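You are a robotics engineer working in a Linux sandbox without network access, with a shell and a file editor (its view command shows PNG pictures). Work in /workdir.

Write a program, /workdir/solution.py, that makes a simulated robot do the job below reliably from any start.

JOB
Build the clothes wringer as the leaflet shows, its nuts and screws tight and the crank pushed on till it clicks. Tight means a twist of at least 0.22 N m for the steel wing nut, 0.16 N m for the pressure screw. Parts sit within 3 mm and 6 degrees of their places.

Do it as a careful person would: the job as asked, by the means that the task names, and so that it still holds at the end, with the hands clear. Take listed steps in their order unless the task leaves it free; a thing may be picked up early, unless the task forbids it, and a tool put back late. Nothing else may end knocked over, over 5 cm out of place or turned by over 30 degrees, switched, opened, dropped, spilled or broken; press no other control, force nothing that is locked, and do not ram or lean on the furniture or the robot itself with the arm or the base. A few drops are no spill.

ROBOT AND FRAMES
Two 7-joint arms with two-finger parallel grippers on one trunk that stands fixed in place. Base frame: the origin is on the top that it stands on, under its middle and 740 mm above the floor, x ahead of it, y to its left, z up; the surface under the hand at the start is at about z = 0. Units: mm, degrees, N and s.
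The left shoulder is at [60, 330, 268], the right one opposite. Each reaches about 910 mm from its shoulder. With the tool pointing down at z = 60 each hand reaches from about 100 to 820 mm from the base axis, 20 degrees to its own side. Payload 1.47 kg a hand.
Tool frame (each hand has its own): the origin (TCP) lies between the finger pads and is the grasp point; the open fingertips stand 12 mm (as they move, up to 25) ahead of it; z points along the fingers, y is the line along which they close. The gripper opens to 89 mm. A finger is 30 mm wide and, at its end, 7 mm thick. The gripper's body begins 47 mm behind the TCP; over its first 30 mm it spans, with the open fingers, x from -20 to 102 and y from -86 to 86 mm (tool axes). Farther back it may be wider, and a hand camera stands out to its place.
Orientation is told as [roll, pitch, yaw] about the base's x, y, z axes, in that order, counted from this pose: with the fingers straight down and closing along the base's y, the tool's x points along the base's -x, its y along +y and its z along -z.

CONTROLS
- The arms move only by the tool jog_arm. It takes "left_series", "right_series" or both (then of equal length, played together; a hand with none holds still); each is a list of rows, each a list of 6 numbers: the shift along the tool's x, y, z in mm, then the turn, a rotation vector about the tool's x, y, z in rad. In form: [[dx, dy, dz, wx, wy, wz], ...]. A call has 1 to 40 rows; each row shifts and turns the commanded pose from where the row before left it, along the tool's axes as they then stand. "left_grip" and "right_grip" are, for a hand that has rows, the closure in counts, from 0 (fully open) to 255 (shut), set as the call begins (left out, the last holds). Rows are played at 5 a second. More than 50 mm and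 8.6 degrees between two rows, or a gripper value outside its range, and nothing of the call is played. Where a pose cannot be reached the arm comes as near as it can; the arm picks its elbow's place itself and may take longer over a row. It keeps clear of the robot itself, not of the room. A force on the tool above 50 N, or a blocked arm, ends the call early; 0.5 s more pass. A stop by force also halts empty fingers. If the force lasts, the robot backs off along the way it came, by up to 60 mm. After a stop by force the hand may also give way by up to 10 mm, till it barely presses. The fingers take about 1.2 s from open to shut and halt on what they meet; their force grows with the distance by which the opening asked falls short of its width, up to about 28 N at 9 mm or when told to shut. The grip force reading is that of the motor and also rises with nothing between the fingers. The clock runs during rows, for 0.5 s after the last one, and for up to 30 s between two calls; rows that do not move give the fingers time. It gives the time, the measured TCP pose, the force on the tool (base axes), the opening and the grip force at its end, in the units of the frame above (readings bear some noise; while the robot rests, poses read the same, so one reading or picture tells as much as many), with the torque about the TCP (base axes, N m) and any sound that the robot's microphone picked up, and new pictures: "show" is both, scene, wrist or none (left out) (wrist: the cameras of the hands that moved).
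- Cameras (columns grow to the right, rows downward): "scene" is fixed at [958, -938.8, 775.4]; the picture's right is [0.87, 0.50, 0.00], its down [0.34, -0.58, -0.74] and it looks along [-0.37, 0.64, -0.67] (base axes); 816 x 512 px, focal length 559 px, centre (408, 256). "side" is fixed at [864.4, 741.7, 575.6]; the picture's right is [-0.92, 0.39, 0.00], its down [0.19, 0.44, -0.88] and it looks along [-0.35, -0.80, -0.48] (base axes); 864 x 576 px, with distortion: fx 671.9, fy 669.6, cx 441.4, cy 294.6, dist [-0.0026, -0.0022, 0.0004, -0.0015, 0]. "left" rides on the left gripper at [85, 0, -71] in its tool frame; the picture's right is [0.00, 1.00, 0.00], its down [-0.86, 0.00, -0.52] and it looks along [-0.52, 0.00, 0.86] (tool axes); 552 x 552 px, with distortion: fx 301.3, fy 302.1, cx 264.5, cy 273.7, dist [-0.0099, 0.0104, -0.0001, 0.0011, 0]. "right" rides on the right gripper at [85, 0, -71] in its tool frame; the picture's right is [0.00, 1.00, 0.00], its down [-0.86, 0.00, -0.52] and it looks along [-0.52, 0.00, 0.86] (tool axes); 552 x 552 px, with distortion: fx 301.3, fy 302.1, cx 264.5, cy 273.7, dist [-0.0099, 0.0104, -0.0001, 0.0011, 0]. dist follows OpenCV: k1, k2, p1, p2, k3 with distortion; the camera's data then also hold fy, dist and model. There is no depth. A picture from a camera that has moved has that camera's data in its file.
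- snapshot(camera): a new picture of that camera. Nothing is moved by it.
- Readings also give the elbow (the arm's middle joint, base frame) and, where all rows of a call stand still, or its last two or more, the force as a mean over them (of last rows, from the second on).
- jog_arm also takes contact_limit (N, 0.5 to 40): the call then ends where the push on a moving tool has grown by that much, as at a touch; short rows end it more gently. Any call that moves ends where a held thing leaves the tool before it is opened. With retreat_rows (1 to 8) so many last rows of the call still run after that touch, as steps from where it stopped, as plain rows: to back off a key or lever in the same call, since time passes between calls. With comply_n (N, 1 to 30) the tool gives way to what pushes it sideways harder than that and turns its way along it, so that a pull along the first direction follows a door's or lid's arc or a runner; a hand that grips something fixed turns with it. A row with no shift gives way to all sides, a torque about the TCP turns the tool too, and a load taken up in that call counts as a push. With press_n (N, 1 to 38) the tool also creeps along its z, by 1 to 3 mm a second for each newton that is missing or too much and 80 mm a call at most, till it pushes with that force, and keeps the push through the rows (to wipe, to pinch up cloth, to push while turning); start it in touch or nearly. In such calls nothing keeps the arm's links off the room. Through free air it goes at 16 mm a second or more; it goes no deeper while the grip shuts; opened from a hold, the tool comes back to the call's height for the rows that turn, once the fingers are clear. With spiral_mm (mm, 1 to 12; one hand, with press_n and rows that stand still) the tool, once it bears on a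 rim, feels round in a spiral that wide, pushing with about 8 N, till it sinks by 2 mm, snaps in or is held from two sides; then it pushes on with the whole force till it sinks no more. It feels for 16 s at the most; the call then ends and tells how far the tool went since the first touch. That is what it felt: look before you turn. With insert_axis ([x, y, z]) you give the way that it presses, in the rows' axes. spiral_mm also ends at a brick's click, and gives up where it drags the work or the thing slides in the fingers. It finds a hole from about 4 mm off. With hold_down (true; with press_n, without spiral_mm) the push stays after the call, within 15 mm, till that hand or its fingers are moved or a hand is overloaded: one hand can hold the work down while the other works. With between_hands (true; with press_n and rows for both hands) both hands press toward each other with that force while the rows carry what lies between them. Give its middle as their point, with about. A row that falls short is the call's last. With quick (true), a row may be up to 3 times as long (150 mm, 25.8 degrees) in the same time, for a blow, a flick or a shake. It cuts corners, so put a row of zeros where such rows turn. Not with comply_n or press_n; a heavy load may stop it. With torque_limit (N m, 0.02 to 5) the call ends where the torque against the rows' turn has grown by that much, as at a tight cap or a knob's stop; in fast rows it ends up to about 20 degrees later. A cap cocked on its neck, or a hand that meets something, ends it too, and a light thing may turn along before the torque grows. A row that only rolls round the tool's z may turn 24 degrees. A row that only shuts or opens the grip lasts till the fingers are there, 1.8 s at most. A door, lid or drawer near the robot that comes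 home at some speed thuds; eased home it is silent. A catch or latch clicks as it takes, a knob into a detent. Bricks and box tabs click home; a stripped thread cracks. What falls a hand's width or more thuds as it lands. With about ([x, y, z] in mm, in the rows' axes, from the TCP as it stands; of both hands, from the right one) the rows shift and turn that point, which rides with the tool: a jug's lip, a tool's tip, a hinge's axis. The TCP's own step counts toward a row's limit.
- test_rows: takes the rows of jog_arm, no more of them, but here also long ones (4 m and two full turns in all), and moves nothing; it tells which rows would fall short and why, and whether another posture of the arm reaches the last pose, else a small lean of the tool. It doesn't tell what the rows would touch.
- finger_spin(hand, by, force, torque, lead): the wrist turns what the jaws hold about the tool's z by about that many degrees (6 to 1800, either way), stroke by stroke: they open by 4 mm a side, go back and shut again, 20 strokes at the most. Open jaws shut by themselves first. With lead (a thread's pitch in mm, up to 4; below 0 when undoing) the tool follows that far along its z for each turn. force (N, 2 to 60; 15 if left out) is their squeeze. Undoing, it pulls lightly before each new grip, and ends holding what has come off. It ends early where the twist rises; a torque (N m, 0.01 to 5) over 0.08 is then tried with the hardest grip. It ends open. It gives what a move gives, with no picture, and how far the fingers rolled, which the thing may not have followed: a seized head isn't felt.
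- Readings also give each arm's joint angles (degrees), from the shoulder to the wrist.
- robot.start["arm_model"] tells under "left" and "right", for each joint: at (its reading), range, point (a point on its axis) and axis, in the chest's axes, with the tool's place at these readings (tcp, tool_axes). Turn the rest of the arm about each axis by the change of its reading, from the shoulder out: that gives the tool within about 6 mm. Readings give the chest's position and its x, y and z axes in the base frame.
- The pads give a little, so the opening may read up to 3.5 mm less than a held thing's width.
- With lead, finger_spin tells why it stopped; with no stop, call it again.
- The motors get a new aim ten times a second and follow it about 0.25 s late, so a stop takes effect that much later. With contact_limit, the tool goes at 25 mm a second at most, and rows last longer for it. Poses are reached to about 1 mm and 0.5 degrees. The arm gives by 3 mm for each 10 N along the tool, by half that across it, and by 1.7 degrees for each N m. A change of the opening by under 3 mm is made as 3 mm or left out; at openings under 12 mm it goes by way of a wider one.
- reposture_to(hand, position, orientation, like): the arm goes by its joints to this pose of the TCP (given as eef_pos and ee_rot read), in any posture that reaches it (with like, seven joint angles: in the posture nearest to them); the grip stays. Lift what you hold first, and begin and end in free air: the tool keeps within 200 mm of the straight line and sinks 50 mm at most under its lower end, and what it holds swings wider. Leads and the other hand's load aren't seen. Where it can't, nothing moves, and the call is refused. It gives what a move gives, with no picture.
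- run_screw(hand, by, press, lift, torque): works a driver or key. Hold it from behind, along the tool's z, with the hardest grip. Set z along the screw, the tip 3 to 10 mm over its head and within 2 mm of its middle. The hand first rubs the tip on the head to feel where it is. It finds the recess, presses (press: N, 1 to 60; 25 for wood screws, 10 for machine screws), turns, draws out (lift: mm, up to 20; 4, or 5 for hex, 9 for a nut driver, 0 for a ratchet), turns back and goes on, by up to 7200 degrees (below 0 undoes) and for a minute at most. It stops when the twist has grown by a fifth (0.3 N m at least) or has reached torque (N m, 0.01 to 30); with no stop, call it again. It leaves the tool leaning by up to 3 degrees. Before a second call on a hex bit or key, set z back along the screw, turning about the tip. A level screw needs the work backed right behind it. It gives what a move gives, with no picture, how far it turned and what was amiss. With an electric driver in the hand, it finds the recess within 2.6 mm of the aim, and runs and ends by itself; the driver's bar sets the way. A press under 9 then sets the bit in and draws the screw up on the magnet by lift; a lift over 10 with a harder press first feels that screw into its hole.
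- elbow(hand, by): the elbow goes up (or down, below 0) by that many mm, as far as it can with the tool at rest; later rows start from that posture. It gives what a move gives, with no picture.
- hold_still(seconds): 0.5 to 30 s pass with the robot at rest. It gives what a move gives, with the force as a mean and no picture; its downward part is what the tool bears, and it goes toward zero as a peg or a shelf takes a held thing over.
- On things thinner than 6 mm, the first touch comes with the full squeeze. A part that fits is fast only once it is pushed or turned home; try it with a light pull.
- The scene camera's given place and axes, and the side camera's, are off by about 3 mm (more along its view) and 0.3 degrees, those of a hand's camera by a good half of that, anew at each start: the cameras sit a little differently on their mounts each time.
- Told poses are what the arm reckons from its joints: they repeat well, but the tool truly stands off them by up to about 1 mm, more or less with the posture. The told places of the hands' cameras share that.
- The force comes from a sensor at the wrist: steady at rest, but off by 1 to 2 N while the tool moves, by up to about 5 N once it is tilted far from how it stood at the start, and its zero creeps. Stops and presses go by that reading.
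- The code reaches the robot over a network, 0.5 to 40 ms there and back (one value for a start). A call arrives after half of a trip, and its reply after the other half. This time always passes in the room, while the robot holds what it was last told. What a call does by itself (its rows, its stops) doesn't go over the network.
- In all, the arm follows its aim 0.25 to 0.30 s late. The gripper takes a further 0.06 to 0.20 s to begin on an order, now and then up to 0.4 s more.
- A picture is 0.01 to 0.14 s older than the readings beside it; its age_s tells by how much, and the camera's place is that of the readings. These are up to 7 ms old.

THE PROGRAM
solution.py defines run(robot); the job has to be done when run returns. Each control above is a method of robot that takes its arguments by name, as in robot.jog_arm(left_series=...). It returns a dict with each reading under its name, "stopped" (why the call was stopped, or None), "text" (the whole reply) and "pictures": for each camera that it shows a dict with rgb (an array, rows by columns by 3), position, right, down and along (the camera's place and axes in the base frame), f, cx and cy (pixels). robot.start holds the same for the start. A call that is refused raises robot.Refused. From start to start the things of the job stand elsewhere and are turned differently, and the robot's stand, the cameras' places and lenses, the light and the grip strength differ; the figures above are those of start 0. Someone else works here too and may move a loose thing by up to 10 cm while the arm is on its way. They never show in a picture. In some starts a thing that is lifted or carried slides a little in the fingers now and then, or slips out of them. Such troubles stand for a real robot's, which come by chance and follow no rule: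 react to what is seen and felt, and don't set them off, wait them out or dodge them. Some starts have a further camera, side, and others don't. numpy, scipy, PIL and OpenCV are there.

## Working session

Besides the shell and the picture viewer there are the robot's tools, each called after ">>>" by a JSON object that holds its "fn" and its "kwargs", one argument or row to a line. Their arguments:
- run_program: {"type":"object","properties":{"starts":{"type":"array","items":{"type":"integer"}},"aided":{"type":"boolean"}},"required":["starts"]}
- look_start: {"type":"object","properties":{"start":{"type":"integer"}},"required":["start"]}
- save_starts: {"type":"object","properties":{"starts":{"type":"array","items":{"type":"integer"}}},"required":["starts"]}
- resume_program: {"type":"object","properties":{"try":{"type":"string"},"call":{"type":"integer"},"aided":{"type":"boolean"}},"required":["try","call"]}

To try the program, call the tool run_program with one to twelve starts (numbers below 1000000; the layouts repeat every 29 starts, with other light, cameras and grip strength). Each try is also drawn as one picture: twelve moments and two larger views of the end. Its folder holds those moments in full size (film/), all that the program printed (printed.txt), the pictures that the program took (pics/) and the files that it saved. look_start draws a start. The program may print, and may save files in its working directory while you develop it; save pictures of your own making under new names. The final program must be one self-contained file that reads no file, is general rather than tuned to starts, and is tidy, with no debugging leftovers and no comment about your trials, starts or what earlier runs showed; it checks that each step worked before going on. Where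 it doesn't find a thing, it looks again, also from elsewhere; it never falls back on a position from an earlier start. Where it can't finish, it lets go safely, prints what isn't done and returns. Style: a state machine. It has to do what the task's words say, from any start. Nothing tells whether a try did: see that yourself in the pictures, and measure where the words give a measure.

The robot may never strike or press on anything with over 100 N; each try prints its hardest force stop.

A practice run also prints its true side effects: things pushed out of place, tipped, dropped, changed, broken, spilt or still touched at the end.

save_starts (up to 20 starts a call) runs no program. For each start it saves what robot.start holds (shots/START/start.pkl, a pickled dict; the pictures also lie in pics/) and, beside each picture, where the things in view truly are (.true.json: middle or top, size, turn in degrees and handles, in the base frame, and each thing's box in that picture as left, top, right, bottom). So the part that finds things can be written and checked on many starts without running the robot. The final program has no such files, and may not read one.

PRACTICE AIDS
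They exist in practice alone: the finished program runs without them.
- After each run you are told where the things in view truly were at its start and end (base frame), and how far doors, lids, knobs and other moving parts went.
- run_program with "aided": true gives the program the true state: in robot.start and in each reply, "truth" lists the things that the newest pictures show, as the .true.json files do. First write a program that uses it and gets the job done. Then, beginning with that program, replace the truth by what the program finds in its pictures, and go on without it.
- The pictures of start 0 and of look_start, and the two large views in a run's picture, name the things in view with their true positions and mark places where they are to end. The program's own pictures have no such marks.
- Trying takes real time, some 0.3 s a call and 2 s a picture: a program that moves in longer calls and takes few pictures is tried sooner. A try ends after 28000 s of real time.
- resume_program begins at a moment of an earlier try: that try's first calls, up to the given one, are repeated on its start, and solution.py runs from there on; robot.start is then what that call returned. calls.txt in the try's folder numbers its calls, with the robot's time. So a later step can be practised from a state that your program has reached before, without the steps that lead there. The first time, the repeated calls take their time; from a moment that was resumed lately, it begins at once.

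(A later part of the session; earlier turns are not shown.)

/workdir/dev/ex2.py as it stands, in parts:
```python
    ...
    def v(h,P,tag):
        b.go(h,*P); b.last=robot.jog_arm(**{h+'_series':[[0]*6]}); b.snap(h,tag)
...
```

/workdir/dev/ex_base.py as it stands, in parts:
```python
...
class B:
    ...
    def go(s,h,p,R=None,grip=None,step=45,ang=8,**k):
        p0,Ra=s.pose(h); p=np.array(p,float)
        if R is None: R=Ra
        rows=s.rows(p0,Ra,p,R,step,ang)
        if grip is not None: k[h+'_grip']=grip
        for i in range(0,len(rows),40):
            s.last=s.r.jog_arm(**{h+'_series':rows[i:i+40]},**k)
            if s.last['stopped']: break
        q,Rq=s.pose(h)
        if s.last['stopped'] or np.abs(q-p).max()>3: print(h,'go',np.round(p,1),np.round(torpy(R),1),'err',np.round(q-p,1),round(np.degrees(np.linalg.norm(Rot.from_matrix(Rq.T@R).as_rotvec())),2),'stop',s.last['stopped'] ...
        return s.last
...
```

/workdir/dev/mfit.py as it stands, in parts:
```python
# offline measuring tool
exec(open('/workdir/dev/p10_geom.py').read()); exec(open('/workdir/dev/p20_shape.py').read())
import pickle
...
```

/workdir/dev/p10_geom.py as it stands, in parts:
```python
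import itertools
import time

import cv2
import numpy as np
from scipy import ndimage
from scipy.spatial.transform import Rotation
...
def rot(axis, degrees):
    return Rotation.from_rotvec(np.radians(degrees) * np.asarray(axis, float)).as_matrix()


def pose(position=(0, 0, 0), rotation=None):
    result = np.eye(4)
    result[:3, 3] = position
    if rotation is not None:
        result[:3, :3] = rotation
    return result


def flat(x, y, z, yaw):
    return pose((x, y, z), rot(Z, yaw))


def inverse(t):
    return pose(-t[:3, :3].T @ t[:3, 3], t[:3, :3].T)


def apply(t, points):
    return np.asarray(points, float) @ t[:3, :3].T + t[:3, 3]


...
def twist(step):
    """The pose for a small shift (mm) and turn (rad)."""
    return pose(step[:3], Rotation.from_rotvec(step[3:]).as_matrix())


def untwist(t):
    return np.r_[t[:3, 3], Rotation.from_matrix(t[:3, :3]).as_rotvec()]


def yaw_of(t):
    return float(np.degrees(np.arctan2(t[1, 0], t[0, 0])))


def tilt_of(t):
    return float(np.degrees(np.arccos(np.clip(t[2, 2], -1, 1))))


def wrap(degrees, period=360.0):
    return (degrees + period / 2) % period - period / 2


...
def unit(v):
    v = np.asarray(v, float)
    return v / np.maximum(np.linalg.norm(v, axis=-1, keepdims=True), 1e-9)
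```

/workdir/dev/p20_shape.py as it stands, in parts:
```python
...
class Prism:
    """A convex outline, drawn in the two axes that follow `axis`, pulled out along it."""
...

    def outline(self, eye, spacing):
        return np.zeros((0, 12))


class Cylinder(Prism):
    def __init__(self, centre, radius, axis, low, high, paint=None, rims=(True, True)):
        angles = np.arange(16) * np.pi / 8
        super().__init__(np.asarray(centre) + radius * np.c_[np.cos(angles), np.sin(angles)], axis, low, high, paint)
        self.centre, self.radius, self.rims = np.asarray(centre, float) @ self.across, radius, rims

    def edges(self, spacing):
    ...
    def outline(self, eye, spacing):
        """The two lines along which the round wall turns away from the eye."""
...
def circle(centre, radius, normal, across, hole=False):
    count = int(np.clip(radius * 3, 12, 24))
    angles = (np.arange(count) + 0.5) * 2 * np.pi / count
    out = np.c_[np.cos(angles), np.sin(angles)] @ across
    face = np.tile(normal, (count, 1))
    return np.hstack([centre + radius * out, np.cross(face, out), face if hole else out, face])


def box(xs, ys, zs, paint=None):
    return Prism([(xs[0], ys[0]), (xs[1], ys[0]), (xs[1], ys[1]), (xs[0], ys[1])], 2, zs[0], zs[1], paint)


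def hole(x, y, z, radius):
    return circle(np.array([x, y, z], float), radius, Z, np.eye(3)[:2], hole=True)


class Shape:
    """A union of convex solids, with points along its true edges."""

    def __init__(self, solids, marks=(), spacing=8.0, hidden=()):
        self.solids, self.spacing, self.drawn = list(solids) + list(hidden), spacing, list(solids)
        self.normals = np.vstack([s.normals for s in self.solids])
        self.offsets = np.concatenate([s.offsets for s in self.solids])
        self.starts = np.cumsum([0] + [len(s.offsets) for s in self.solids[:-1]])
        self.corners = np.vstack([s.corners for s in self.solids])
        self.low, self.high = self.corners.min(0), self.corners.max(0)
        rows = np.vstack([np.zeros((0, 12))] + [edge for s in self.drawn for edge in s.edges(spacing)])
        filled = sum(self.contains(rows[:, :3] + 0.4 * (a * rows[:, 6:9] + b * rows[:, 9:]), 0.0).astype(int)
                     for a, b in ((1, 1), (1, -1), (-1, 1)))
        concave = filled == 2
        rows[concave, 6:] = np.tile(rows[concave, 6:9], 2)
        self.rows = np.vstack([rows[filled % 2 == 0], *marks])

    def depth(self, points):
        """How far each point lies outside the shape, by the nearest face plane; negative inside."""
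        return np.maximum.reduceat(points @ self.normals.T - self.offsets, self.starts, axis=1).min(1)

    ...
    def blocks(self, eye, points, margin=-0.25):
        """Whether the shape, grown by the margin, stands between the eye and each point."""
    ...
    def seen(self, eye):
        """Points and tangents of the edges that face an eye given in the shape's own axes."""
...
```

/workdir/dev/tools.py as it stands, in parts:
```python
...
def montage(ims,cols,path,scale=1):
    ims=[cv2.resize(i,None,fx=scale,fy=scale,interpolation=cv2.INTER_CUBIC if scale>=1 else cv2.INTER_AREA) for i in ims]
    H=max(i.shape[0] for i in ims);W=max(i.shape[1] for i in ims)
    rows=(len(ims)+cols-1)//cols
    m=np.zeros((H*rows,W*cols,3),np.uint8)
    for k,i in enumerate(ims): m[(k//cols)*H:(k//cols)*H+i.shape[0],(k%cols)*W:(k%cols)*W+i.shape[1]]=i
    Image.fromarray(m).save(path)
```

View /workdir/pics/m.png

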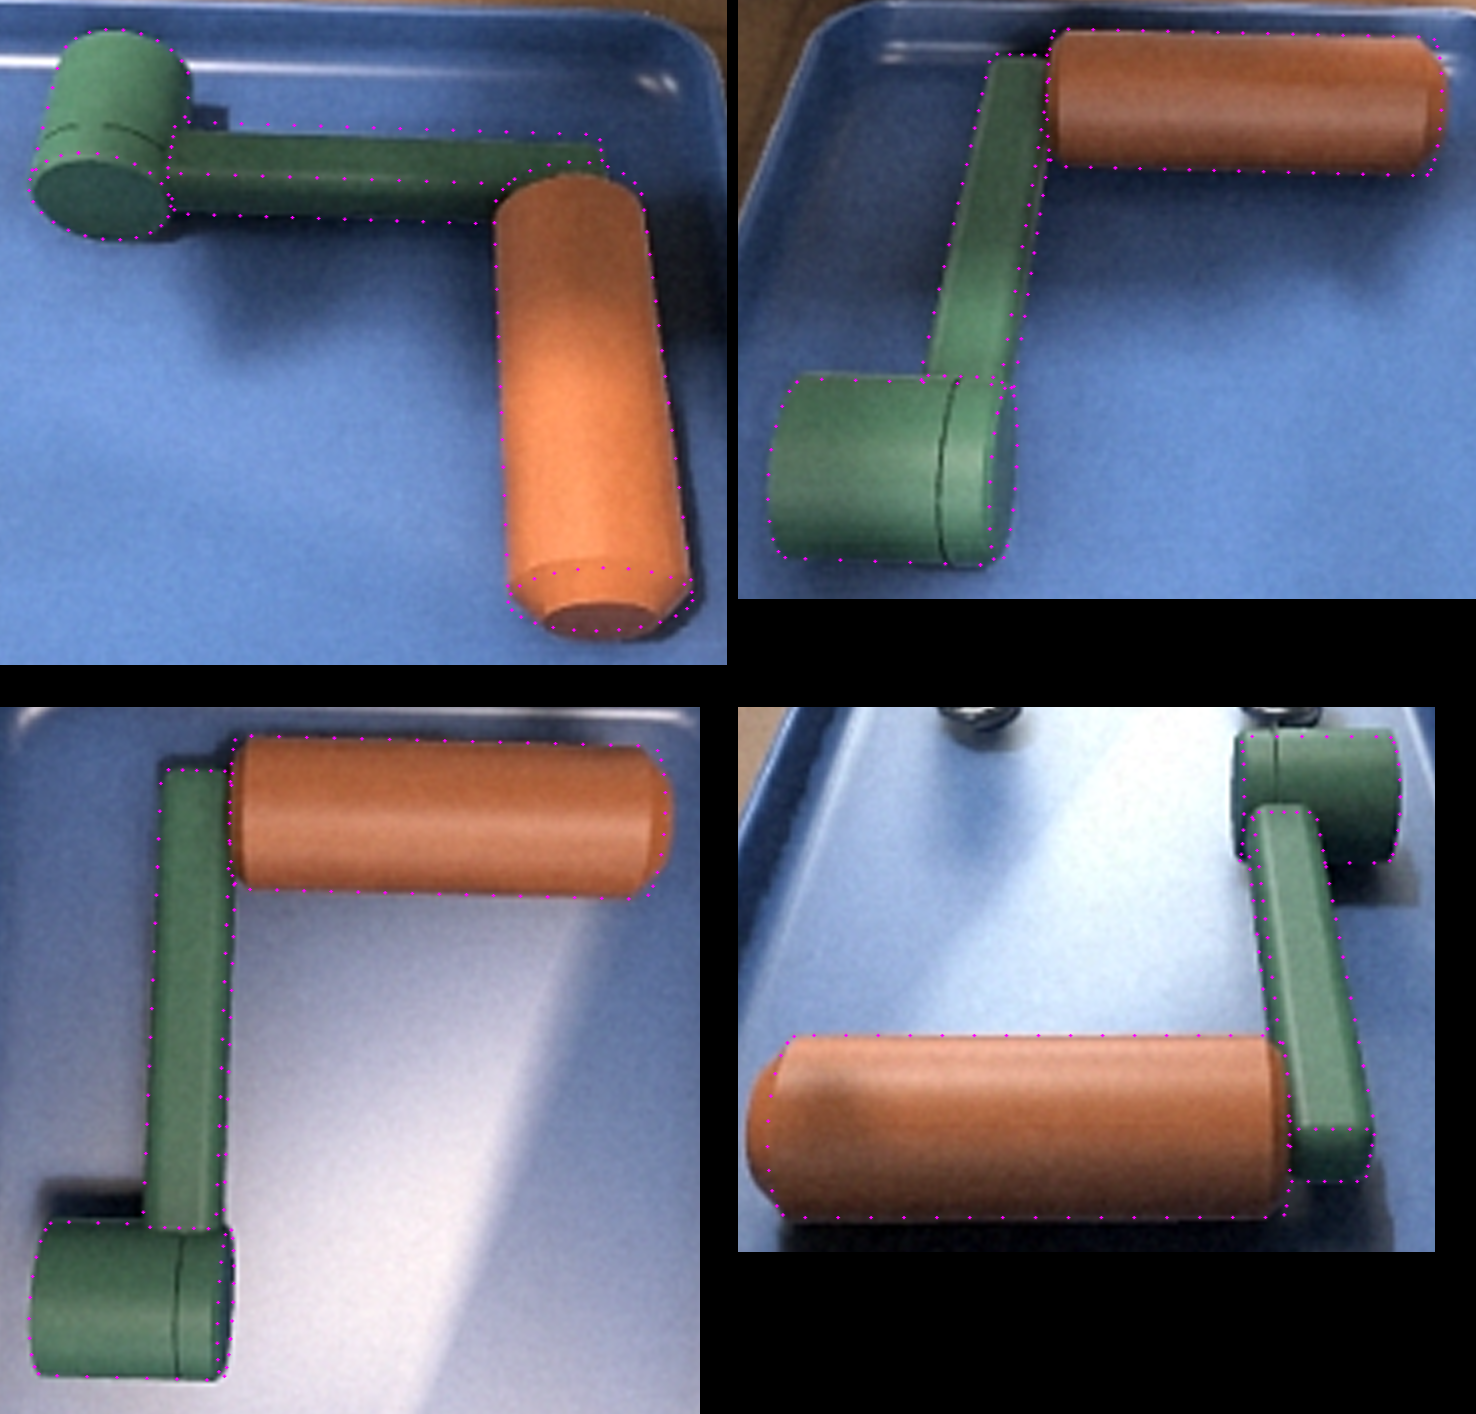

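```bash
cd /workdir/dev; cat ex2.py; python - <<'E'
from tools import *
print({k:round(float(v),1) for k,v in pickle.load(open('frame.pkl','rb'))[0].items()})
ims=[]
for s in (5,22):
    S=pickle.load(open(f'../runs/009_start{s}/shots.pkl','rb'))
    ims+=[x['pic']['rgb'] for x in S]
    print([(x['tag'],x['cam']) for x in S])
print(S[0]['truth0'][:2]); print({k:v for k,v in S[0]['pic'].items() if k!='rgb'})
montage(ims,4,'../pics/m.png',.72)
E
```

```text
def run(robot):
    b=B(robot)
    tr={}
    for t in robot.start['truth']: tr.setdefault(t['name'],[]).append(t)
    F=np.array(tr['wringer frame'][0]['centre'])*[1,1,0]
    def vp(t,d,yaw,tilt):
        R=Rz(yaw)@Ry(31.0-tilt)@R0
        cam=np.array(t,float)-d*(R@np.array([-0.515,0,0.857])); return cam-R@np.array([85,0,-71.]),R
    def both(L,Rr):
        a=b.rows(*b.pose('left'),*L); c=b.rows(*b.pose('right'),*Rr); n=max(len(a),len(c))+2
        b.last=robot.jog_arm(left_series=a+[[0]*6]*(n-len(a)),right_series=c+[[0]*6]*(n-len(c)))
    def v(h,P,tag):
        b.go(h,*P); b.last=robot.jog_arm(**{h+'_series':[[0]*6]}); b.snap(h,tag)
    both((np.array([480,120,350.]),rpy(0,0,90)),(np.array([480,-450,350.]),rpy(0,0,90)))
    both((np.array([500,120,340.]),rpy(0,9,180)),(np.array([500,-450,340.]),rpy(0,9,180)))
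    b.snap('left','over'); b.snap('right','over')
    v('left',vp([490,F[1]+330,20],330,180,20),'trayL')
    v('right',vp([490,F[1]-330,20],330,180,20),'trayR')
    b.go('left',[450,F[1]+450,330])
    b.go('right',[500,F[1]-200,330])
    v('right',(np.array([560,F[1],260]),rpy(0,15,180)),'trayS')
    v('right',(np.array([F[0],F[1],290]),rpy(0,0,180)),'c180')
    v('right',(np.array([F[0],F[1],290]),rpy(0,0,100)),'c100')
    b.go('right',[F[0],F[1],290],rpy(0,0,180))
    v('right',(np.array([F[0],F[1],290]),rpy(0,0,275)),'c275')
    b.shots[0]['truth0']=robot.start['truth']
    b.save()
{'bx': 140.5, 'by': 74.5, 'bz': 7.5, 'px': 118.7, 'pt': 11.6, 'sl': 13.0, 'lo': 26.8, 'top': 180.7, 'floor': 51.9, 'rl': 89.9, 'ri': 27.5, 'ro': 30.9, 'rz': 13.3, 'wy': 68.1, 'wz': 67.8, 'wt': 5.8, 'we': 62.2, 'wb': 21.0, 'piny': 53.5, 'pinr': 2.5, 'pinz': 78.1, 'sy': 19.8, 'sr': 2.5, 'sz': 208.0}
[('over', 'left'), ('over', 'right'), ('trayL', 'left'), ('trayR', 'right'), ('trayS', 'right'), ('c180', 'right'), ('c100', 'right'), ('c275', 'right')]
[('over', 'left'), ('over', 'right'), ('trayL', 'left'), ('trayR', 'right'), ('trayS', 'right'), ('c180', 'right'), ('c100', 'right'), ('c275', 'right')]
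[{'name': 'wringer frame', 'centre': [454.0, -201.0, 104.0], 'size': [280.0, 150.0, 208.0], 'yaw': 83.0, 'tilt': 0, 'foot_top_z': [0.0, 208.0]}, {'name': 'drip pan', 'centre': [525.0, 4.0, 14.0], 'size': [208.0, 50.0, 20.0], 'yaw': -180.0, 'tilt': 0, 'foot_top_z': [4.0, 24.0]}]
{'position': array([573.4, 120.3, 423.8]), 'right': array([ 5.0e-04, -1.0e+00,  2.2e-03]), 'down': array([-9.261e-01,  3.000e-04,  3.771e-01]), 'along': array([-0.3771, -0.0022, -0.9261]), 'f': 301.3, 'cx': 264.5, 'cy': 273.7, 'fy': 302.1, 'dist': array([-0.0099,  0.0104, -0.0001,  0.0011,  0.    ]), 'model': 'radial', 'age_s': 0.093}
```

View /workdir/pics/m.png

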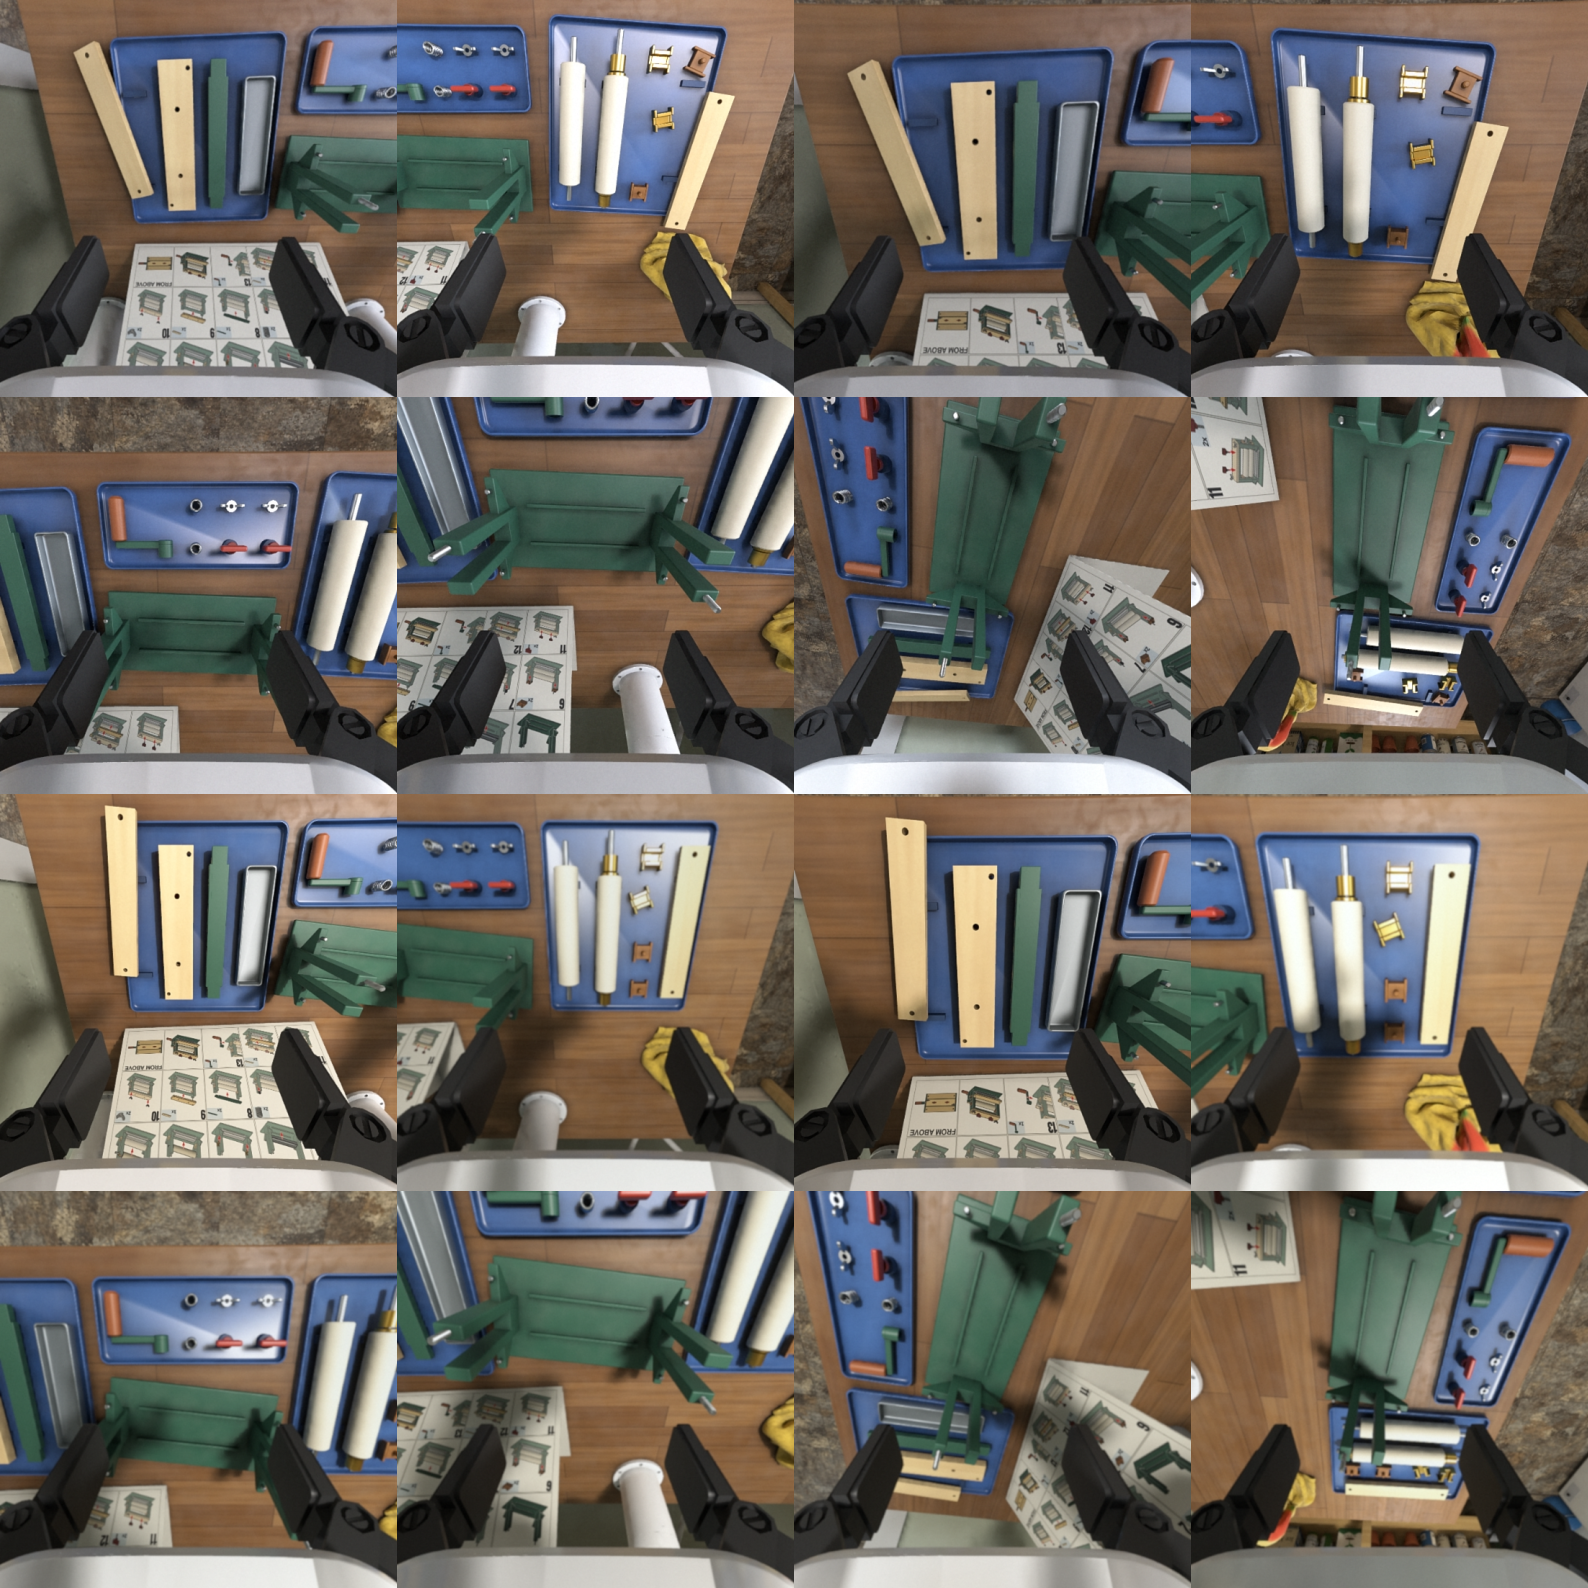

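```bash
cd /workdir/dev; cat > p30_parts.py <<'E'
# ---------------------------------------------------------------- the kit

POST = 118.0
SIDES = (1, -1)
HALF_TURN = (np.eye(4), pose(rotation=rot(Z, 180)))
TRAY_FLOOR = 4.0


def frame_shape():
    solids = [box((-140, 140), (-74.6, 74.6), (0, 7.7), 'green')]
    for end in SIDES:
        thick = (end * POST - 11.8, end * POST + 11.8)
        solids += [box((-90, 90), (end * 27.5, end * 31), (7.7, 13.3), 'green'),
                   box(thick, (-13, 13), (7.7, 52), 'green'),
                   Cylinder((end * POST, -end * 19.9), 2.7, 2, 180, 208)]
        for side in SIDES:
            wing = [(side * 26.8, 68), (side * 68, 68), (side * 68, 62), (side * 26.8, 21)]
            solids += [box(thick, (side * 13, side * 26.8), (7.7, 180), 'green'),
                       Prism(wing, 0, end * POST - 5.8, end * POST + 5.8, 'green'),
                       Cylinder((end * POST, side * 53.5), 2.5, 2, 68, 78)]
    return Shape(solids)


def pan_shape():
    walls = [box((-104, 104), (side * 23.6, side * 25), (-10, 10), 'grey') for side in SIDES]
    walls += [box((side * 102.6, side * 104), (-23.6, 23.6), (-10, 10), 'grey') for side in SIDES]
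    return Shape(walls + [box((-102.6, 102.6), (-23.6, 23.6), (-10, -8.6), 'grey')])


def bearing_shape():
    solids = [box((-12.8, 12.8), (-6, 6), (-10, -0.7), 'brass')]
    for side in SIDES:
        solids.append(box((-12.8, 12.8), (side * 6, side * 12.2), (-10, 10), 'brass'))
        for end in SIDES:
            solids.append(box((end * 12.8, end * 16.5), (side * 6, side * 19), (-6.5, 10), 'brass'))
        solids.append(box((side * 12.8, side * 16.5), (-6, 6), (-6.5, -0.7), 'brass'))
    return Shape(solids, spacing=3)


def saddle_shape():
    flanges = [box((end * 12.8, end * 16.5), (-19, 19), (-10, 0.3), 'brown') for end in SIDES]
    return Shape([box((-12.8, 12.8), (-12.4, 12.4), (-14, 0.3), 'brown'), Cylinder((0, 0), 4, 2, 0.3, 13, 'brown')]
                 + flanges, spacing=3)


def roller_shape(cranked):
    solids = [Cylinder((0, 0), 20, 0, -100, 100, 'white')]
    for end in SIDES:
        if cranked:
            solids += [Cylinder((0, 0), 14, 0, end * 100, end * 104.5, 'brass'),
                       Cylinder((0, 0), 12.2, 0, end * 107, end * 129, 'brass')]
        solids.append(Cylinder((0, 0), 5, 0, end * 100, 163 if cranked and end > 0 else end * 136))
    return Shape(solids)


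def plank_shape(half_width, half_height, holes):
    marks = [hole(x, y, side * half_height, radius, side) for x, y, radius in holes for side in SIDES]
    return Shape([box((-130, 130), (-half_width, half_width), (-half_height, half_height), 'wood')], marks)


def bar_shape():
    tongues = [box((end * 105, end * 130), (-12.4, 12.4), (-6, 6), 'green') for end in SIDES]
    return Shape([box((-105, 105), (-16, 16), (-6, 6), 'green')] + tongues)


def nut_shape():
    wings = [Prism([(3, side * 8), (12, side * 18), (19, side * 18), (19, side * 13), (8, side * 5)], 1, -1.75, 1.75)
             for side in SIDES]
    return Shape([Cylinder((0, 0), 8, 2, 0, 8)] + wings, [hole(0, 0, 8, 3)], spacing=2)


def screw_shape():
    return Shape([box((-18, 18), (-3.7, 3.7), (32, 50), 'red'), Cylinder((0, 0), 8, 2, 24.5, 32, 'red'),
                  Cylinder((0, 0), 4, 2, 0, 24.5)], spacing=3)


def crank_shape():
    return Shape([Cylinder((0, 0), 10.6, 0, -18.6, 6.3, 'green'), box((-5, 5), (10, 75.3), (-5, 5), 'green'),
                  Cylinder((70.3, 0), 11, 0, 5.5, 66, 'orange')], spacing=4)


FRAME = frame_shape()
SHAPES = {
    'frame': FRAME,
    'pan': pan_shape(),
    'bearing': bearing_shape(),
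    'plain roller': roller_shape(False),
    'crank roller': roller_shape(True),
    'saddle': saddle_shape(),
    'spring': Shape([Cylinder((0, 0), 8.8, 2, 0, 23.5)], [hole(0, 0, 23.5, 6.4), hole(0, 0, 0, 6.4, -1)], spacing=3),
    'bar': bar_shape(),
    'beam': plank_shape(27, 8, [(end * POST, -end * 20, 3.5) for end in SIDES] + [(end * 58, 0, 4.2) for end in SIDES]),
    'nut': nut_shape(),
    'screw': screw_shape(),
    'board': plank_shape(22, 6, [(end * POST, 0, 3.6) for end in SIDES]),
    'crank': crank_shape(),
}


# ---------------------------------------------------------------- the hand

CAMERA = pose((85, 0, -71), np.array([[0, 1, 0], [-0.8557, 0, -0.5175], [-0.5175, 0, 0.8557]]).T)


def fingertip(opening):
    """How far the fingertips stand ahead of the tool's origin."""
    return float(np.sqrt(55 ** 2 - (opening / 2 - 9) ** 2) - 30.04)


def closure(opening):
    return int(round(np.interp(opening, (0, 3.2, 7.6, 16, 26, 36.8, 46.8, 58, 68, 78.8, 88.8),
                               (255, 245, 230, 210, 180, 150, 120, 90, 60, 30, 0))))


@functools.lru_cache(maxsize=None)
def hand_shape(opening, whole=True):
    """The gripper at an opening in whole mm; if not whole, only as much as its own camera sees."""
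    tip, pad = fingertip(opening), opening / 2
    knuckle = np.interp(opening, (0, 33, 44, 89), (53, 67, 70.5, 87))
    solids = [box((-28, 28), (-48, 48), (-85, -45))]
    for side in SIDES:
        link = [(side * pad, tip - 40), (side * (pad + 22), tip - 40), (side * (pad + 30), tip - 55), (0, -50)]
        solids += [box((-15.5, 15.5), (side * pad, side * (pad + 7)), (tip - 11, tip)),
                   box((-15.5, 15.5), (side * pad, side * (pad + 14)), (tip - 40, tip - 11)),
                   Prism(link[:3] + [(side * min(pad + 4, 20), -47)], 0, -15, 15),
                   box((-8, 8), (side * 30, side * knuckle), (tip - 78, tip - 58))]
    if whole:
        solids += [box((-37, 37), (-48, 48), (-120, -85)), Cylinder((0, 0), 46, 2, -285, -120),
                   box((-57, -31), (-16, 16), (-118, -80)), box((75, 112), (-13, 13), (-96, -62)),
                   box((28, 75), (-13, 13), (-110, -80))]
    return Shape(solids)
E
python - <<'E'
import re
s=open('p20_shape.py').read()
s=s.replace('''def hole(x, y, z, radius):
    return circle(np.array([x, y, z], float), radius, Z, np.eye(3)[:2], hole=True)''','''def hole(x, y, z, radius, facing=1):
    return circle(np.array([x, y, z], float), radius, Z * facing, np.eye(3)[:2], hole=True)''')
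s=s.replace('''    def __init__(self, solids, marks=(), spacing=8.0, hidden=()):
        self.solids, self.spacing, self.drawn = list(solids) + list(hidden), spacing, list(solids)''','''    def __init__(self, solids, marks=(), spacing=8.0):
        self.solids, self.spacing = solids, spacing''')
s=s.replace('self.drawn','solids',1).replace('self.drawn','self.solids')
s=s.replace('''        rows = np.vstack([np.zeros((0, 12))] + [edge for s in solids for edge in s.edges(spacing)])''','''        rows = np.vstack([edge for s in solids for edge in s.edges(spacing)])
        self.skin = np.vstack([self.corners, rows[:, :3]] + [s.outline(eye, spacing)[:, :3] for s in solids
                                                            for eye in 1e4 * np.eye(3)])''')
s=s.replace('''        self.rows = np.vstack([rows[filled % 2 == 0], *marks])
''','''        self.rows = np.vstack([rows[filled % 2 == 0], *marks])
        painted = [(s.paint, point) for s in solids if s.paint for point in s.inner()]
        self.paints = np.array([paint for paint, _ in painted])
        self.inner = np.array([point for _, point in painted]).reshape(-1, 3)
''')
s=s.replace('''    def outline(self, eye, spacing):
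        return np.zeros((0, 12))
''','''    def outline(self, eye, spacing):
        return np.zeros((0, 12))

    def inner(self):
        """Points well inside, more of them in a larger solid."""
        middle, size = self.corners.mean(0), np.sort(np.ptp(self.corners, axis=0))
        count = int(np.clip(size[1] * size[2] / 120, 2, 40))
        mix = np.random.default_rng(0).dirichlet(np.full(len(self.corners), 1.5 / len(self.corners)), count)
        return middle + 0.7 * (mix @ self.corners - middle)
''')
open('p20_shape.py','w').write(s)
s=open('p10_geom.py').read()
s=s.replace('import itertools\nimport time\n','import functools\nimport itertools\n')
open('p10_geom.py','w').write(s)
E
cat > p40_vision.py <<'E'
# ---------------------------------------------------------------- pictures

# Each paint as ranges of log(red / green), log(green / blue) and brightness.
PAINTS = {
    'green': ((-1.3, -0.22), (-0.05, 0.55), (18, 215)),
    'wood': ((0.0, 0.27), (0.12, 0.62), (105, 256)),
    'white': ((-0.08, 0.14), (-0.08, 0.26), (90, 256)),
    'grey': ((-0.22, 0.08), (-0.25, 0.15), (45, 256)),
    'brass': ((0.0, 0.42), (0.38, 2.2), (35, 256)),
    'brown': ((0.27, 0.68), (0.22, 0.85), (50, 240)),
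    'orange': ((0.4, 0.9), (0.25, 0.95), (80, 256)),
    'red': ((0.85, 2.6), (-0.25, 0.45), (60, 256)),
    'blue': ((-0.9, -0.12), (-0.95, -0.22), (25, 256)),
}


def sample(image, pixels):
    spots = np.asarray(pixels, np.float32).reshape(-1, pixels.shape[-2], 2)
    values = cv2.remap(image, spots[..., 0], spots[..., 1], cv2.INTER_LINEAR)
    return values.reshape(pixels.shape[:-1] + image.shape[2:])


def edge_field(tone, blur, faint):
    """Edge directions as doubled angles, of length near 1 wherever the contrast is clear."""
    smooth = cv2.GaussianBlur(tone, (0, 0), blur)
    gx, gy = (cv2.Sobel(smooth, cv2.CV_32F, *order, scale=blur / 8) for order in ((1, 0), (0, 1)))
    terms = np.dstack([np.sum(gx * gx - gy * gy, 2), np.sum(2 * gx * gy, 2), np.sum(gx * gx + gy * gy, 2)])
    around = cv2.GaussianBlur(terms[..., 2], (0, 0), 1.5 * blur)
    return terms[..., :2] / (0.6 * terms[..., 2] + 0.4 * around + faint ** 2)[..., None]


class View:
    """A hand camera's picture, freed of distortion, and where it was taken."""

    def __init__(self, picture, opening, mount):
        left, _, right = np.linalg.svd(np.array([picture['right'], picture['down'], picture['along']]).T)
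        self.told = pose(picture['position'], left @ right)
        self.pose, self.tool = self.told @ mount, self.told @ inverse(CAMERA)
        self.focal, self.centre = picture['f'], np.array([picture['cx'], picture['cy']]) - 0.5
        lens, ideal = (np.array([[self.focal, 0, self.centre[0]], [0, fy, self.centre[1]], [0, 0, 1]])
                       for fy in (picture.get('fy', self.focal), self.focal))
        self.size = np.array(picture['rgb'].shape[1::-1])
        maps = cv2.initUndistortRectifyMap(lens, np.asarray(picture.get('dist', np.zeros(5)), float), None, ideal,
                                           tuple(map(int, self.size)), cv2.CV_32FC1)
        self.rgb = cv2.remap(np.asarray(picture['rgb'], np.float32), *maps, cv2.INTER_LINEAR,
                             borderMode=cv2.BORDER_REPLICATE)
        self.tone = np.sqrt(self.rgb * 255)
        self.smooth = cv2.GaussianBlur(self.tone, (0, 0), 0.7)
        self.hand = hand_shape(int(np.clip(round(opening), 0, 89)), whole=False)
        self.cache = {}

    def field(self, blur):
        if blur not in self.cache:
            self.cache[blur] = edge_field(self.tone, blur, 3.0)
        return self.cache[blur]

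    def paint(self, name):
        """For each pixel, from 0 to 1, how well it agrees with a paint."""
        if name not in self.cache:
            smooth = cv2.GaussianBlur(self.rgb, (0, 0), 1.0) + 2
            red, green, blue = np.log(smooth).transpose(2, 0, 1)
            measures = zip((red - green, green - blue, smooth.max(2)), PAINTS[name], (0.08, 0.1, 25))
            self.cache[name] = np.prod([np.clip(1 + np.minimum(value - low, high + 2 - value if high > 255
                                                               else high - value) / soft, 0, 1)
                                        for value, (low, high), soft in measures], 0).astype(np.float32)
        return self.cache[name]

    def pixels(self, local):
        return self.focal * local[..., :2] / np.maximum(local[..., 2:], 1.0) + self.centre

    def project(self, points):
        return self.pixels(apply(inverse(self.pose), points))

    def shows(self, points, others=()):
        """Which points lie in the picture with neither the hand nor the other things before them."""
        pixels = self.project(points)
        shown = (apply(inverse(self.pose), points)[:, 2] > 25) & np.all((pixels > 5) & (pixels < self.size - 6), 1)
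        for (shape, where), margin in zip([(self.hand, self.tool), *others], itertools.chain([2.0], itertools.repeat(0.3))):
            if shown.any():
                into = inverse(where)
                shown[shown] = ~shape.blocks(apply(into, self.pose[:3, 3]), apply(into, points[shown]), margin)
        return shown

    def edges(self, shape, where, others=()):
        """The shape's visible edge points and tangents, in its own axes."""
        eye = apply(inverse(where), self.pose[:3, 3])
        points, tangents = shape.seen(eye)
        shown = self.shows(apply(where, points), others)
        shown &= np.abs(np.sum(unit(points - eye) * tangents, 1)) < 0.97
        return points[shown], tangents[shown]

    def agreement(self, points, tangents, poses, blur):
        """For each pose of a thing, how well the picture's edges run along its edges, at best 1."""
        local = inverse(self.pose) @ poses
        turned = local[:, :3, :3].transpose(0, 2, 1)
        spots, ways = points @ turned + local[:, None, :3, 3], tangents @ turned
        dx, dy = np.moveaxis(ways[..., :2] - spots[..., :2] / spots[..., 2:] * ways[..., 2:], -1, 0)
        field = sample(self.field(blur), self.pixels(spots))
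        return np.mean((field[..., 0] * (dy * dy - dx * dx) - 2 * field[..., 1] * dx * dy) / (dx * dx + dy * dy + 1e-9), 1)

    def colour(self, shape, where, others=()):
        """How well the picture shows the thing's paints where it would be."""
        points = apply(where, shape.inner)
        shown = self.shows(points, others)
        if not shown.any():
            return 0.5
        pixels, paints = self.project(points[shown]), shape.paints[shown]
        return float(np.concatenate([sample(self.paint(paint), pixels[paints == paint]) for paint in set(paints)]).mean())

    def constraints(self, shape, where, reach, others=()):
        """Rows that tie small moves of the thing and of the camera to the edges found within reach (px)."""
        points, tangents = self.edges(shape, where, others)
        if len(points) < 6:
            return np.zeros((0, 12)), np.zeros(0)
        local = inverse(self.pose) @ where
        spots, ways = apply(local, points), tangents @ local[:3, :3].T
        slope = spots[:, :2] / spots[:, 2:]
        along = unit(ways[:, :2] - slope * ways[:, 2:])
        across = np.c_[-along[:, 1], along[:, 0]]
        steps = np.arange(-reach - 1, reach + 1.01, 0.5)
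        line = self.pixels(spots)[:, None] + steps[:, None] * across[:, None]
        profile = sum(sample(self.smooth, line + shift * along[:, None]) for shift in (-1, 0, 1)) / 3
        contrast = np.linalg.norm(profile[:, 2:] - profile[:, :-2], axis=2)
        before, here, after = contrast[:, :-2], contrast[:, 1:-1], contrast[:, 2:]
        peaks = np.where((here >= before) & (here > after), here * np.exp(-0.8 * (steps[2:-2] / reach) ** 2), 0)
        best = np.arange(len(points)), peaks.argmax(1)
        bend = np.minimum(before[best] - 2 * here[best] + after[best], -1e-6)
        offset = steps[2:-2][best[1]] + np.clip(0.25 * (before[best] - after[best]) / bend, -0.5, 0.5)
        weight = np.clip((np.where(peaks[best] > 0, here[best], 0) - 3) / 10, 0, 1)
        weight *= np.clip(1 - (offset / (reach + 0.5)) ** 2, 0, 1) ** 2 / (1 + (offset / max(0.5, reach / 3)) ** 2)
        weight = np.sqrt(weight * min(1.0, 60 / len(points))) / 0.5
        pull = self.focal / spots[:, 2:] * np.c_[across, -np.sum(across * slope, 1)]
        own = pull @ local[:3, :3]
        return np.c_[own, np.cross(points, own), -pull, -np.cross(spots, pull)] * weight[:, None], offset * weight


def spread(x, y, z, roll, pitch, yaw):
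    """How uncertain a pose is along and about its own axes, from mm and degrees."""
    return np.r_[x, y, z, np.radians([roll, pitch, yaw])]


def twists(steps):
    poses = np.tile(np.eye(4), (len(steps), 1, 1))
    poses[:, :3, 3], poses[:, :3, :3] = steps[:, :3], Rotation.from_rotvec(steps[:, 3:]).as_matrix()
    return poses


def align(view, shape, where, doubt, others=()):
    """Searches the poses about a guess for the one whose edges agree best with the picture."""
    points, tangents = view.edges(shape, where, others)
    if len(points) < 8:
        return where
    every = len(points) // 120 + 1
    points, tangents, random = points[::every], tangents[::every], np.random.default_rng(0)
    parents = np.zeros((1, 6))
    for blur, scale, count in ((2.0, 1.0, 600), (2.0, 0.4, 300), (1.0, 0.2, 300), (1.0, 0.08, 200)):
        steps = np.vstack([parents, parents[random.integers(len(parents), size=count)]
                           + random.normal(size=(count, 6)) * scale])
        scores = view.agreement(points, tangents, where @ twists(steps * doubt), blur) - 0.006 * np.sum(steps ** 2, 1)
        parents = steps[np.argsort(-scores)[:12]]
    return where @ twist(parents[0] * doubt)


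def refine(views, shape, where, prior, doubt, others=(), reaches=(2.5, 2.0, 1.5, 1.5)):
    """Fits a pose to the edges in the pictures, drawn toward a prior of the given doubt."""
    for reach in reaches:
        normal, right = np.diag(doubt ** -2.0), -untwist(inverse(prior) @ where) / doubt ** 2
        for view in views:
            rows, offsets = view.constraints(shape, where, reach, others)
            normal, right = normal + rows[:, :6].T @ rows[:, :6], right + rows[:, :6].T @ offsets
        where = where @ twist(np.linalg.solve(normal, right))
    return where


def likeness(view, shape, where, others=()):
    """From 0 to 1, how much the picture shows this thing at this pose; None if it is mostly out of sight."""
    points, tangents = view.edges(shape, where, others)
    if len(points) < max(8, 0.2 * len(shape.seen(apply(inverse(where), view.pose[:3, 3]))[0])):
        return None
    edges = float(view.agreement(points, tangents, where[None], 1.0)[0])
    return edges * (0.5 + 0.5 * view.colour(shape, where, others)) if len(shape.inner) else edges


def track(view, shape, guess, doubt, others=()):
    """The pose near a guess at which the picture shows the thing, and its likeness there."""
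    where = refine([view], shape, align(view, shape, guess, doubt, others), guess, doubt, others)
    return where, likeness(view, shape, where, others) or 0.0


def calibrate(views, frame, others=()):
    """Fits a camera's seat on its hand together with the frame's pose, from pictures taken all round."""
    mount, level = np.zeros(6), frame
    doubt = np.r_[spread(20, 20, 0.7, 0.15, 0.15, 5), spread(1.5, 1.5, 2.2, 0.2, 0.2, 0.2)]
    for reach in (5, 4, 3, 2.5, 2, 1.5, 1.5):
        normal, right = np.diag(doubt ** -2.0), -np.r_[untwist(inverse(level) @ frame), mount] / doubt ** 2
        for view in views:
            view.pose = view.told @ twist(mount)
            rows, offsets = view.constraints(FRAME, frame, reach, others)
            normal, right = normal + rows.T @ rows, right + rows.T @ offsets
        step = np.linalg.solve(normal, right)
        frame, mount = frame @ twist(step[:6]), mount + step[6:]
    for view in views:
        view.pose = view.told @ twist(mount)
    return twist(mount), frame


def sweep(view, shape, lying, centre, half_span, period, count):
    """Slides and turns the thing's outline over a top view of the table; gives the poses that agree best."""
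    points, tangents = shape.seen(apply(inverse(lying), (0, 0, 1e4)))
    points, tangents = apply(lying, points), tangents @ lying[:3, :3].T
    height = float(np.median(points[:, 2]))
    level = (np.abs(tangents[:, 2]) < 0.5) & (np.abs(points[:, 2] - height) < 12)
    points, tangents = points[level, :2] @ (1, 1j), unit(tangents[level, :2]) @ (1, 1j)
    inner = apply(lying, shape.inner)[:, :2] @ (1, 1j)
    radius = np.abs(points).max()
    cell = float(np.clip(radius / 16, 1.0, 2.5))
    size = cv2.getOptimalDFTSize(int(2 * (half_span + radius) / cell))
    axis = (np.arange(size) - size // 2) * cell
    ground = np.dstack([*np.meshgrid(centre[0] + axis, centre[1] + axis), np.full((size, size), height)])
    pixels = view.project(ground)
    inside = cv2.erode(np.all((pixels > 2) & (pixels < view.size - 3), 2).astype(np.uint8), np.ones((7, 7)))
    field = edge_field(sample(view.smooth, pixels), 1.2, 4.0) * inside[..., None]
    layers = [(fft.fft2(field[..., 0] + 1j * field[..., 1]), points, -tangents ** 2 / len(points), 2)]
    for paint in set(shape.paints):
        mine = inner[shape.paints == paint]
        layers.append((fft.fft2(sample(view.paint(paint), pixels) - 1), mine, np.full(len(mine), 0.5 / len(inner)), 0))
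    yaws = np.linspace(0, period, max(1, int(np.radians(period) * radius / (2.5 * cell))), endpoint=False)
    scores = np.empty((len(yaws), size, size), np.float32)
    for index, turn in enumerate(np.exp(1j * np.radians(yaws))):
        total = 0
        for spectrum, spots, weights, power in layers:
            stamp, cells = np.zeros((size, size), np.complex64), np.round(spots * turn / cell)
            np.add.at(stamp, (cells.imag.astype(int), cells.real.astype(int)), weights * turn ** power)
            total = total + spectrum * np.conj(fft.fft2(stamp))
        scores[index] = fft.ifft2(total).real
    scores[:, np.abs(axis) > half_span] = scores[:, :, np.abs(axis) > half_span] = -1
    found, near = [], int(np.ceil(max(5.0, 0.15 * radius) / cell))
    for _ in range(count):
        index, row, column = np.unravel_index(scores.argmax(), scores.shape)
        found.append((float(scores[index, row, column]), flat(*ground[row, column, :2], 0, yaws[index]) @ lying))
        scores[np.abs(wrap(yaws - yaws[index], period)) < 25,
               max(row - near, 0):row + near + 1, max(column - near, 0):column + near + 1] = -1
    return found
E
sed -i 's/^from scipy import ndimage/from scipy import fft/' p10_geom.py
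cat > lib.py <<'E'
import glob,pickle,time,os
for _f in sorted(glob.glob('/workdir/dev/p[0-9][0-9]_*.py')): exec(compile(open(_f).read(),_f,'exec'))
from tools import montage
def mk(shot,mount=np.eye(4)): return View(shot['pic'],shot['read'][shot['cam']+'_grip_width'],mount)
def draw(v,items,scale=2,margin=None,others=()):
    im=cv2.resize(v.rgb.clip(0,255).astype(np.uint8),None,fx=scale,fy=scale,interpolation=cv2.INTER_CUBIC); al=[]
    for k,(sh,T) in enumerate(items):
        P,_=v.edges(sh,T,others); uv=v.project(apply(T,P)); al.append(uv)
        for u in uv: cv2.circle(im,tuple(((u+.5)*scale*8-4).round().astype(int)),8,[(255,0,255),(0,255,255),(255,255,0)][k%3],-1,cv2.LINE_AA,3)
    al=np.vstack(al) if al else []
    if len(al) and margin is not None:
        a=np.maximum((al.min(0)-margin)*scale,0).astype(int); b=((al.max(0)+margin)*scale).astype(int); im=im[a[1]:b[1],a[0]:b[0]]
    return im
np.set_printoptions(precision=2,suppress=True,linewidth=160)
E
cat > t1.py <<'E'
from lib import *
NM={'drip pan':'pan','brass bearing':'bearing','plain roller':'plain roller','crank roller':'crank roller','saddle block':'saddle','coil spring':'spring','pressure bar':'bar','top beam':'beam','steel wing nut':'nut','pressure screw':'screw','feed board':'board','wringer frame':'frame'}
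REST={'frame':0,'pan':14,'bearing':14,'plain roller':24,'crank roller':24,'saddle':18,'spring':4,'bar':20,'beam':22,'nut':4,'screw':4,'board':20,'crank':15}
def truth(S):
    out=[]
    for t in S[0]['truth0']:
        k=NM[t['name']]; c=np.array(t['centre']); T=flat(c[0],c[1],c[2],t['yaw'])
        if k in('frame','spring','nut','screw'): T[2,3]=REST[k]
        if k=='crank roller': T=T@pose((-13.5,0,0))
        out.append((k,T,t['tilt']))
    return out
if __name__=='__main__':
  for s in (1,5,6,7,10,14,15,22,23):
    S=pickle.load(open(f'../runs/009_start{s}/shots.pkl','rb')); tr=truth(S); F=[T for k,T,_ in tr if k=='frame'][0]
    vs=[mk(x) for x in S]; t0=time.time()
    c=sweep(vs[5],FRAME,np.eye(4),(460,F[1,3]+30),250,180,3); t1=time.time()
    T,q=track(vs[5],FRAME,c[0][1],spread(3,3,1,.2,.2,1.5))
    m,T2=calibrate(vs[5:8],T)
    print(s,[round(a,2) for a,_ in c],round(q,2),'err',(T2-F)[:3,3],round(wrap(yaw_of(T2)-yaw_of(F),180),2),round(tilt_of(T2),2),'mount',untwist(m)*[1,1,1,57,57,57],[round(likeness(v,FRAME,T2),2) for v in vs[5:8]],round(t1-t0,2),round(time.time()-t1,2))
E
python t1.py
```

```text
1 [0.68, 0.63, 0.57] 0.03 err [  8.19 -15.59  -0.11] 10.44 0.05 mount [-0.49  0.27 -0.19 -0.07  0.02  0.03] [0.03, 0.08, 0.03] 0.21 0.3
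5 [0.56, 0.53, 0.5] -0.02 err [ 2.52 85.56 -0.1 ] 89.72 0.07 mount [ 0.11 -0.04 -0.49 -0.12 -0.07 -0.05] [-0.02, -0.02, -0.01] 0.15 0.29
6 [0.59, 0.55, 0.53] 0.11 err [13.05  9.2   0.14] -9.37 0.09 mount [-0.29 -0.23 -0.18  0.01  0.01  0.01] [0.11, 0.05, 0.05] 0.15 0.28
7 [0.54, 0.51, 0.46] 0.03 err [ 22.06 -36.59   0.17] 3.98 0.06 mount [-0.13 -0.14  0.3  -0.01  0.04  0.03] [0.03, -0.02, -0.04] 0.14 0.28
10 [0.56, 0.5, 0.45] 0.03 err [25.06 25.6  -0.05] -8.37 0.08 mount [-0.06 -0.01 -0.34  0.04  0.07  0.04] [0.04, -0.02, -0.01] 0.14 0.27
14 [0.55, 0.5, 0.45] 0.02 err [31.41 28.56 -0.02] -10.05 0.08 mount [ 0.06  0.02 -0.07  0.01 -0.04 -0.03] [0.02, -0.01, 0.0] 0.15 0.27
15 [0.59, 0.45, 0.4] 0.01 err [21.96 33.29  0.15] -5.33 0.08 mount [ 0.47  0.15  0.17 -0.01  0.04  0.01] [0.01, -0.0, -0.01] 0.16 0.27
22 [0.74, 0.57, 0.52] 0.03 err [ 22.65 -17.04  -0.31] 3.05 0.02 mount [0.1  0.39 0.45 0.01 0.04 0.02] [0.03, 0.01, -0.05] 0.14 0.27
23 [0.61, 0.48, 0.4] 0.01 err [24.26 26.63 -0.14] -8.03 0.11 mount [ 0.13 -0.07 -0.23  0.03  0.04  0.02] [0.02, -0.02, -0.03] 0.14 0.27
```

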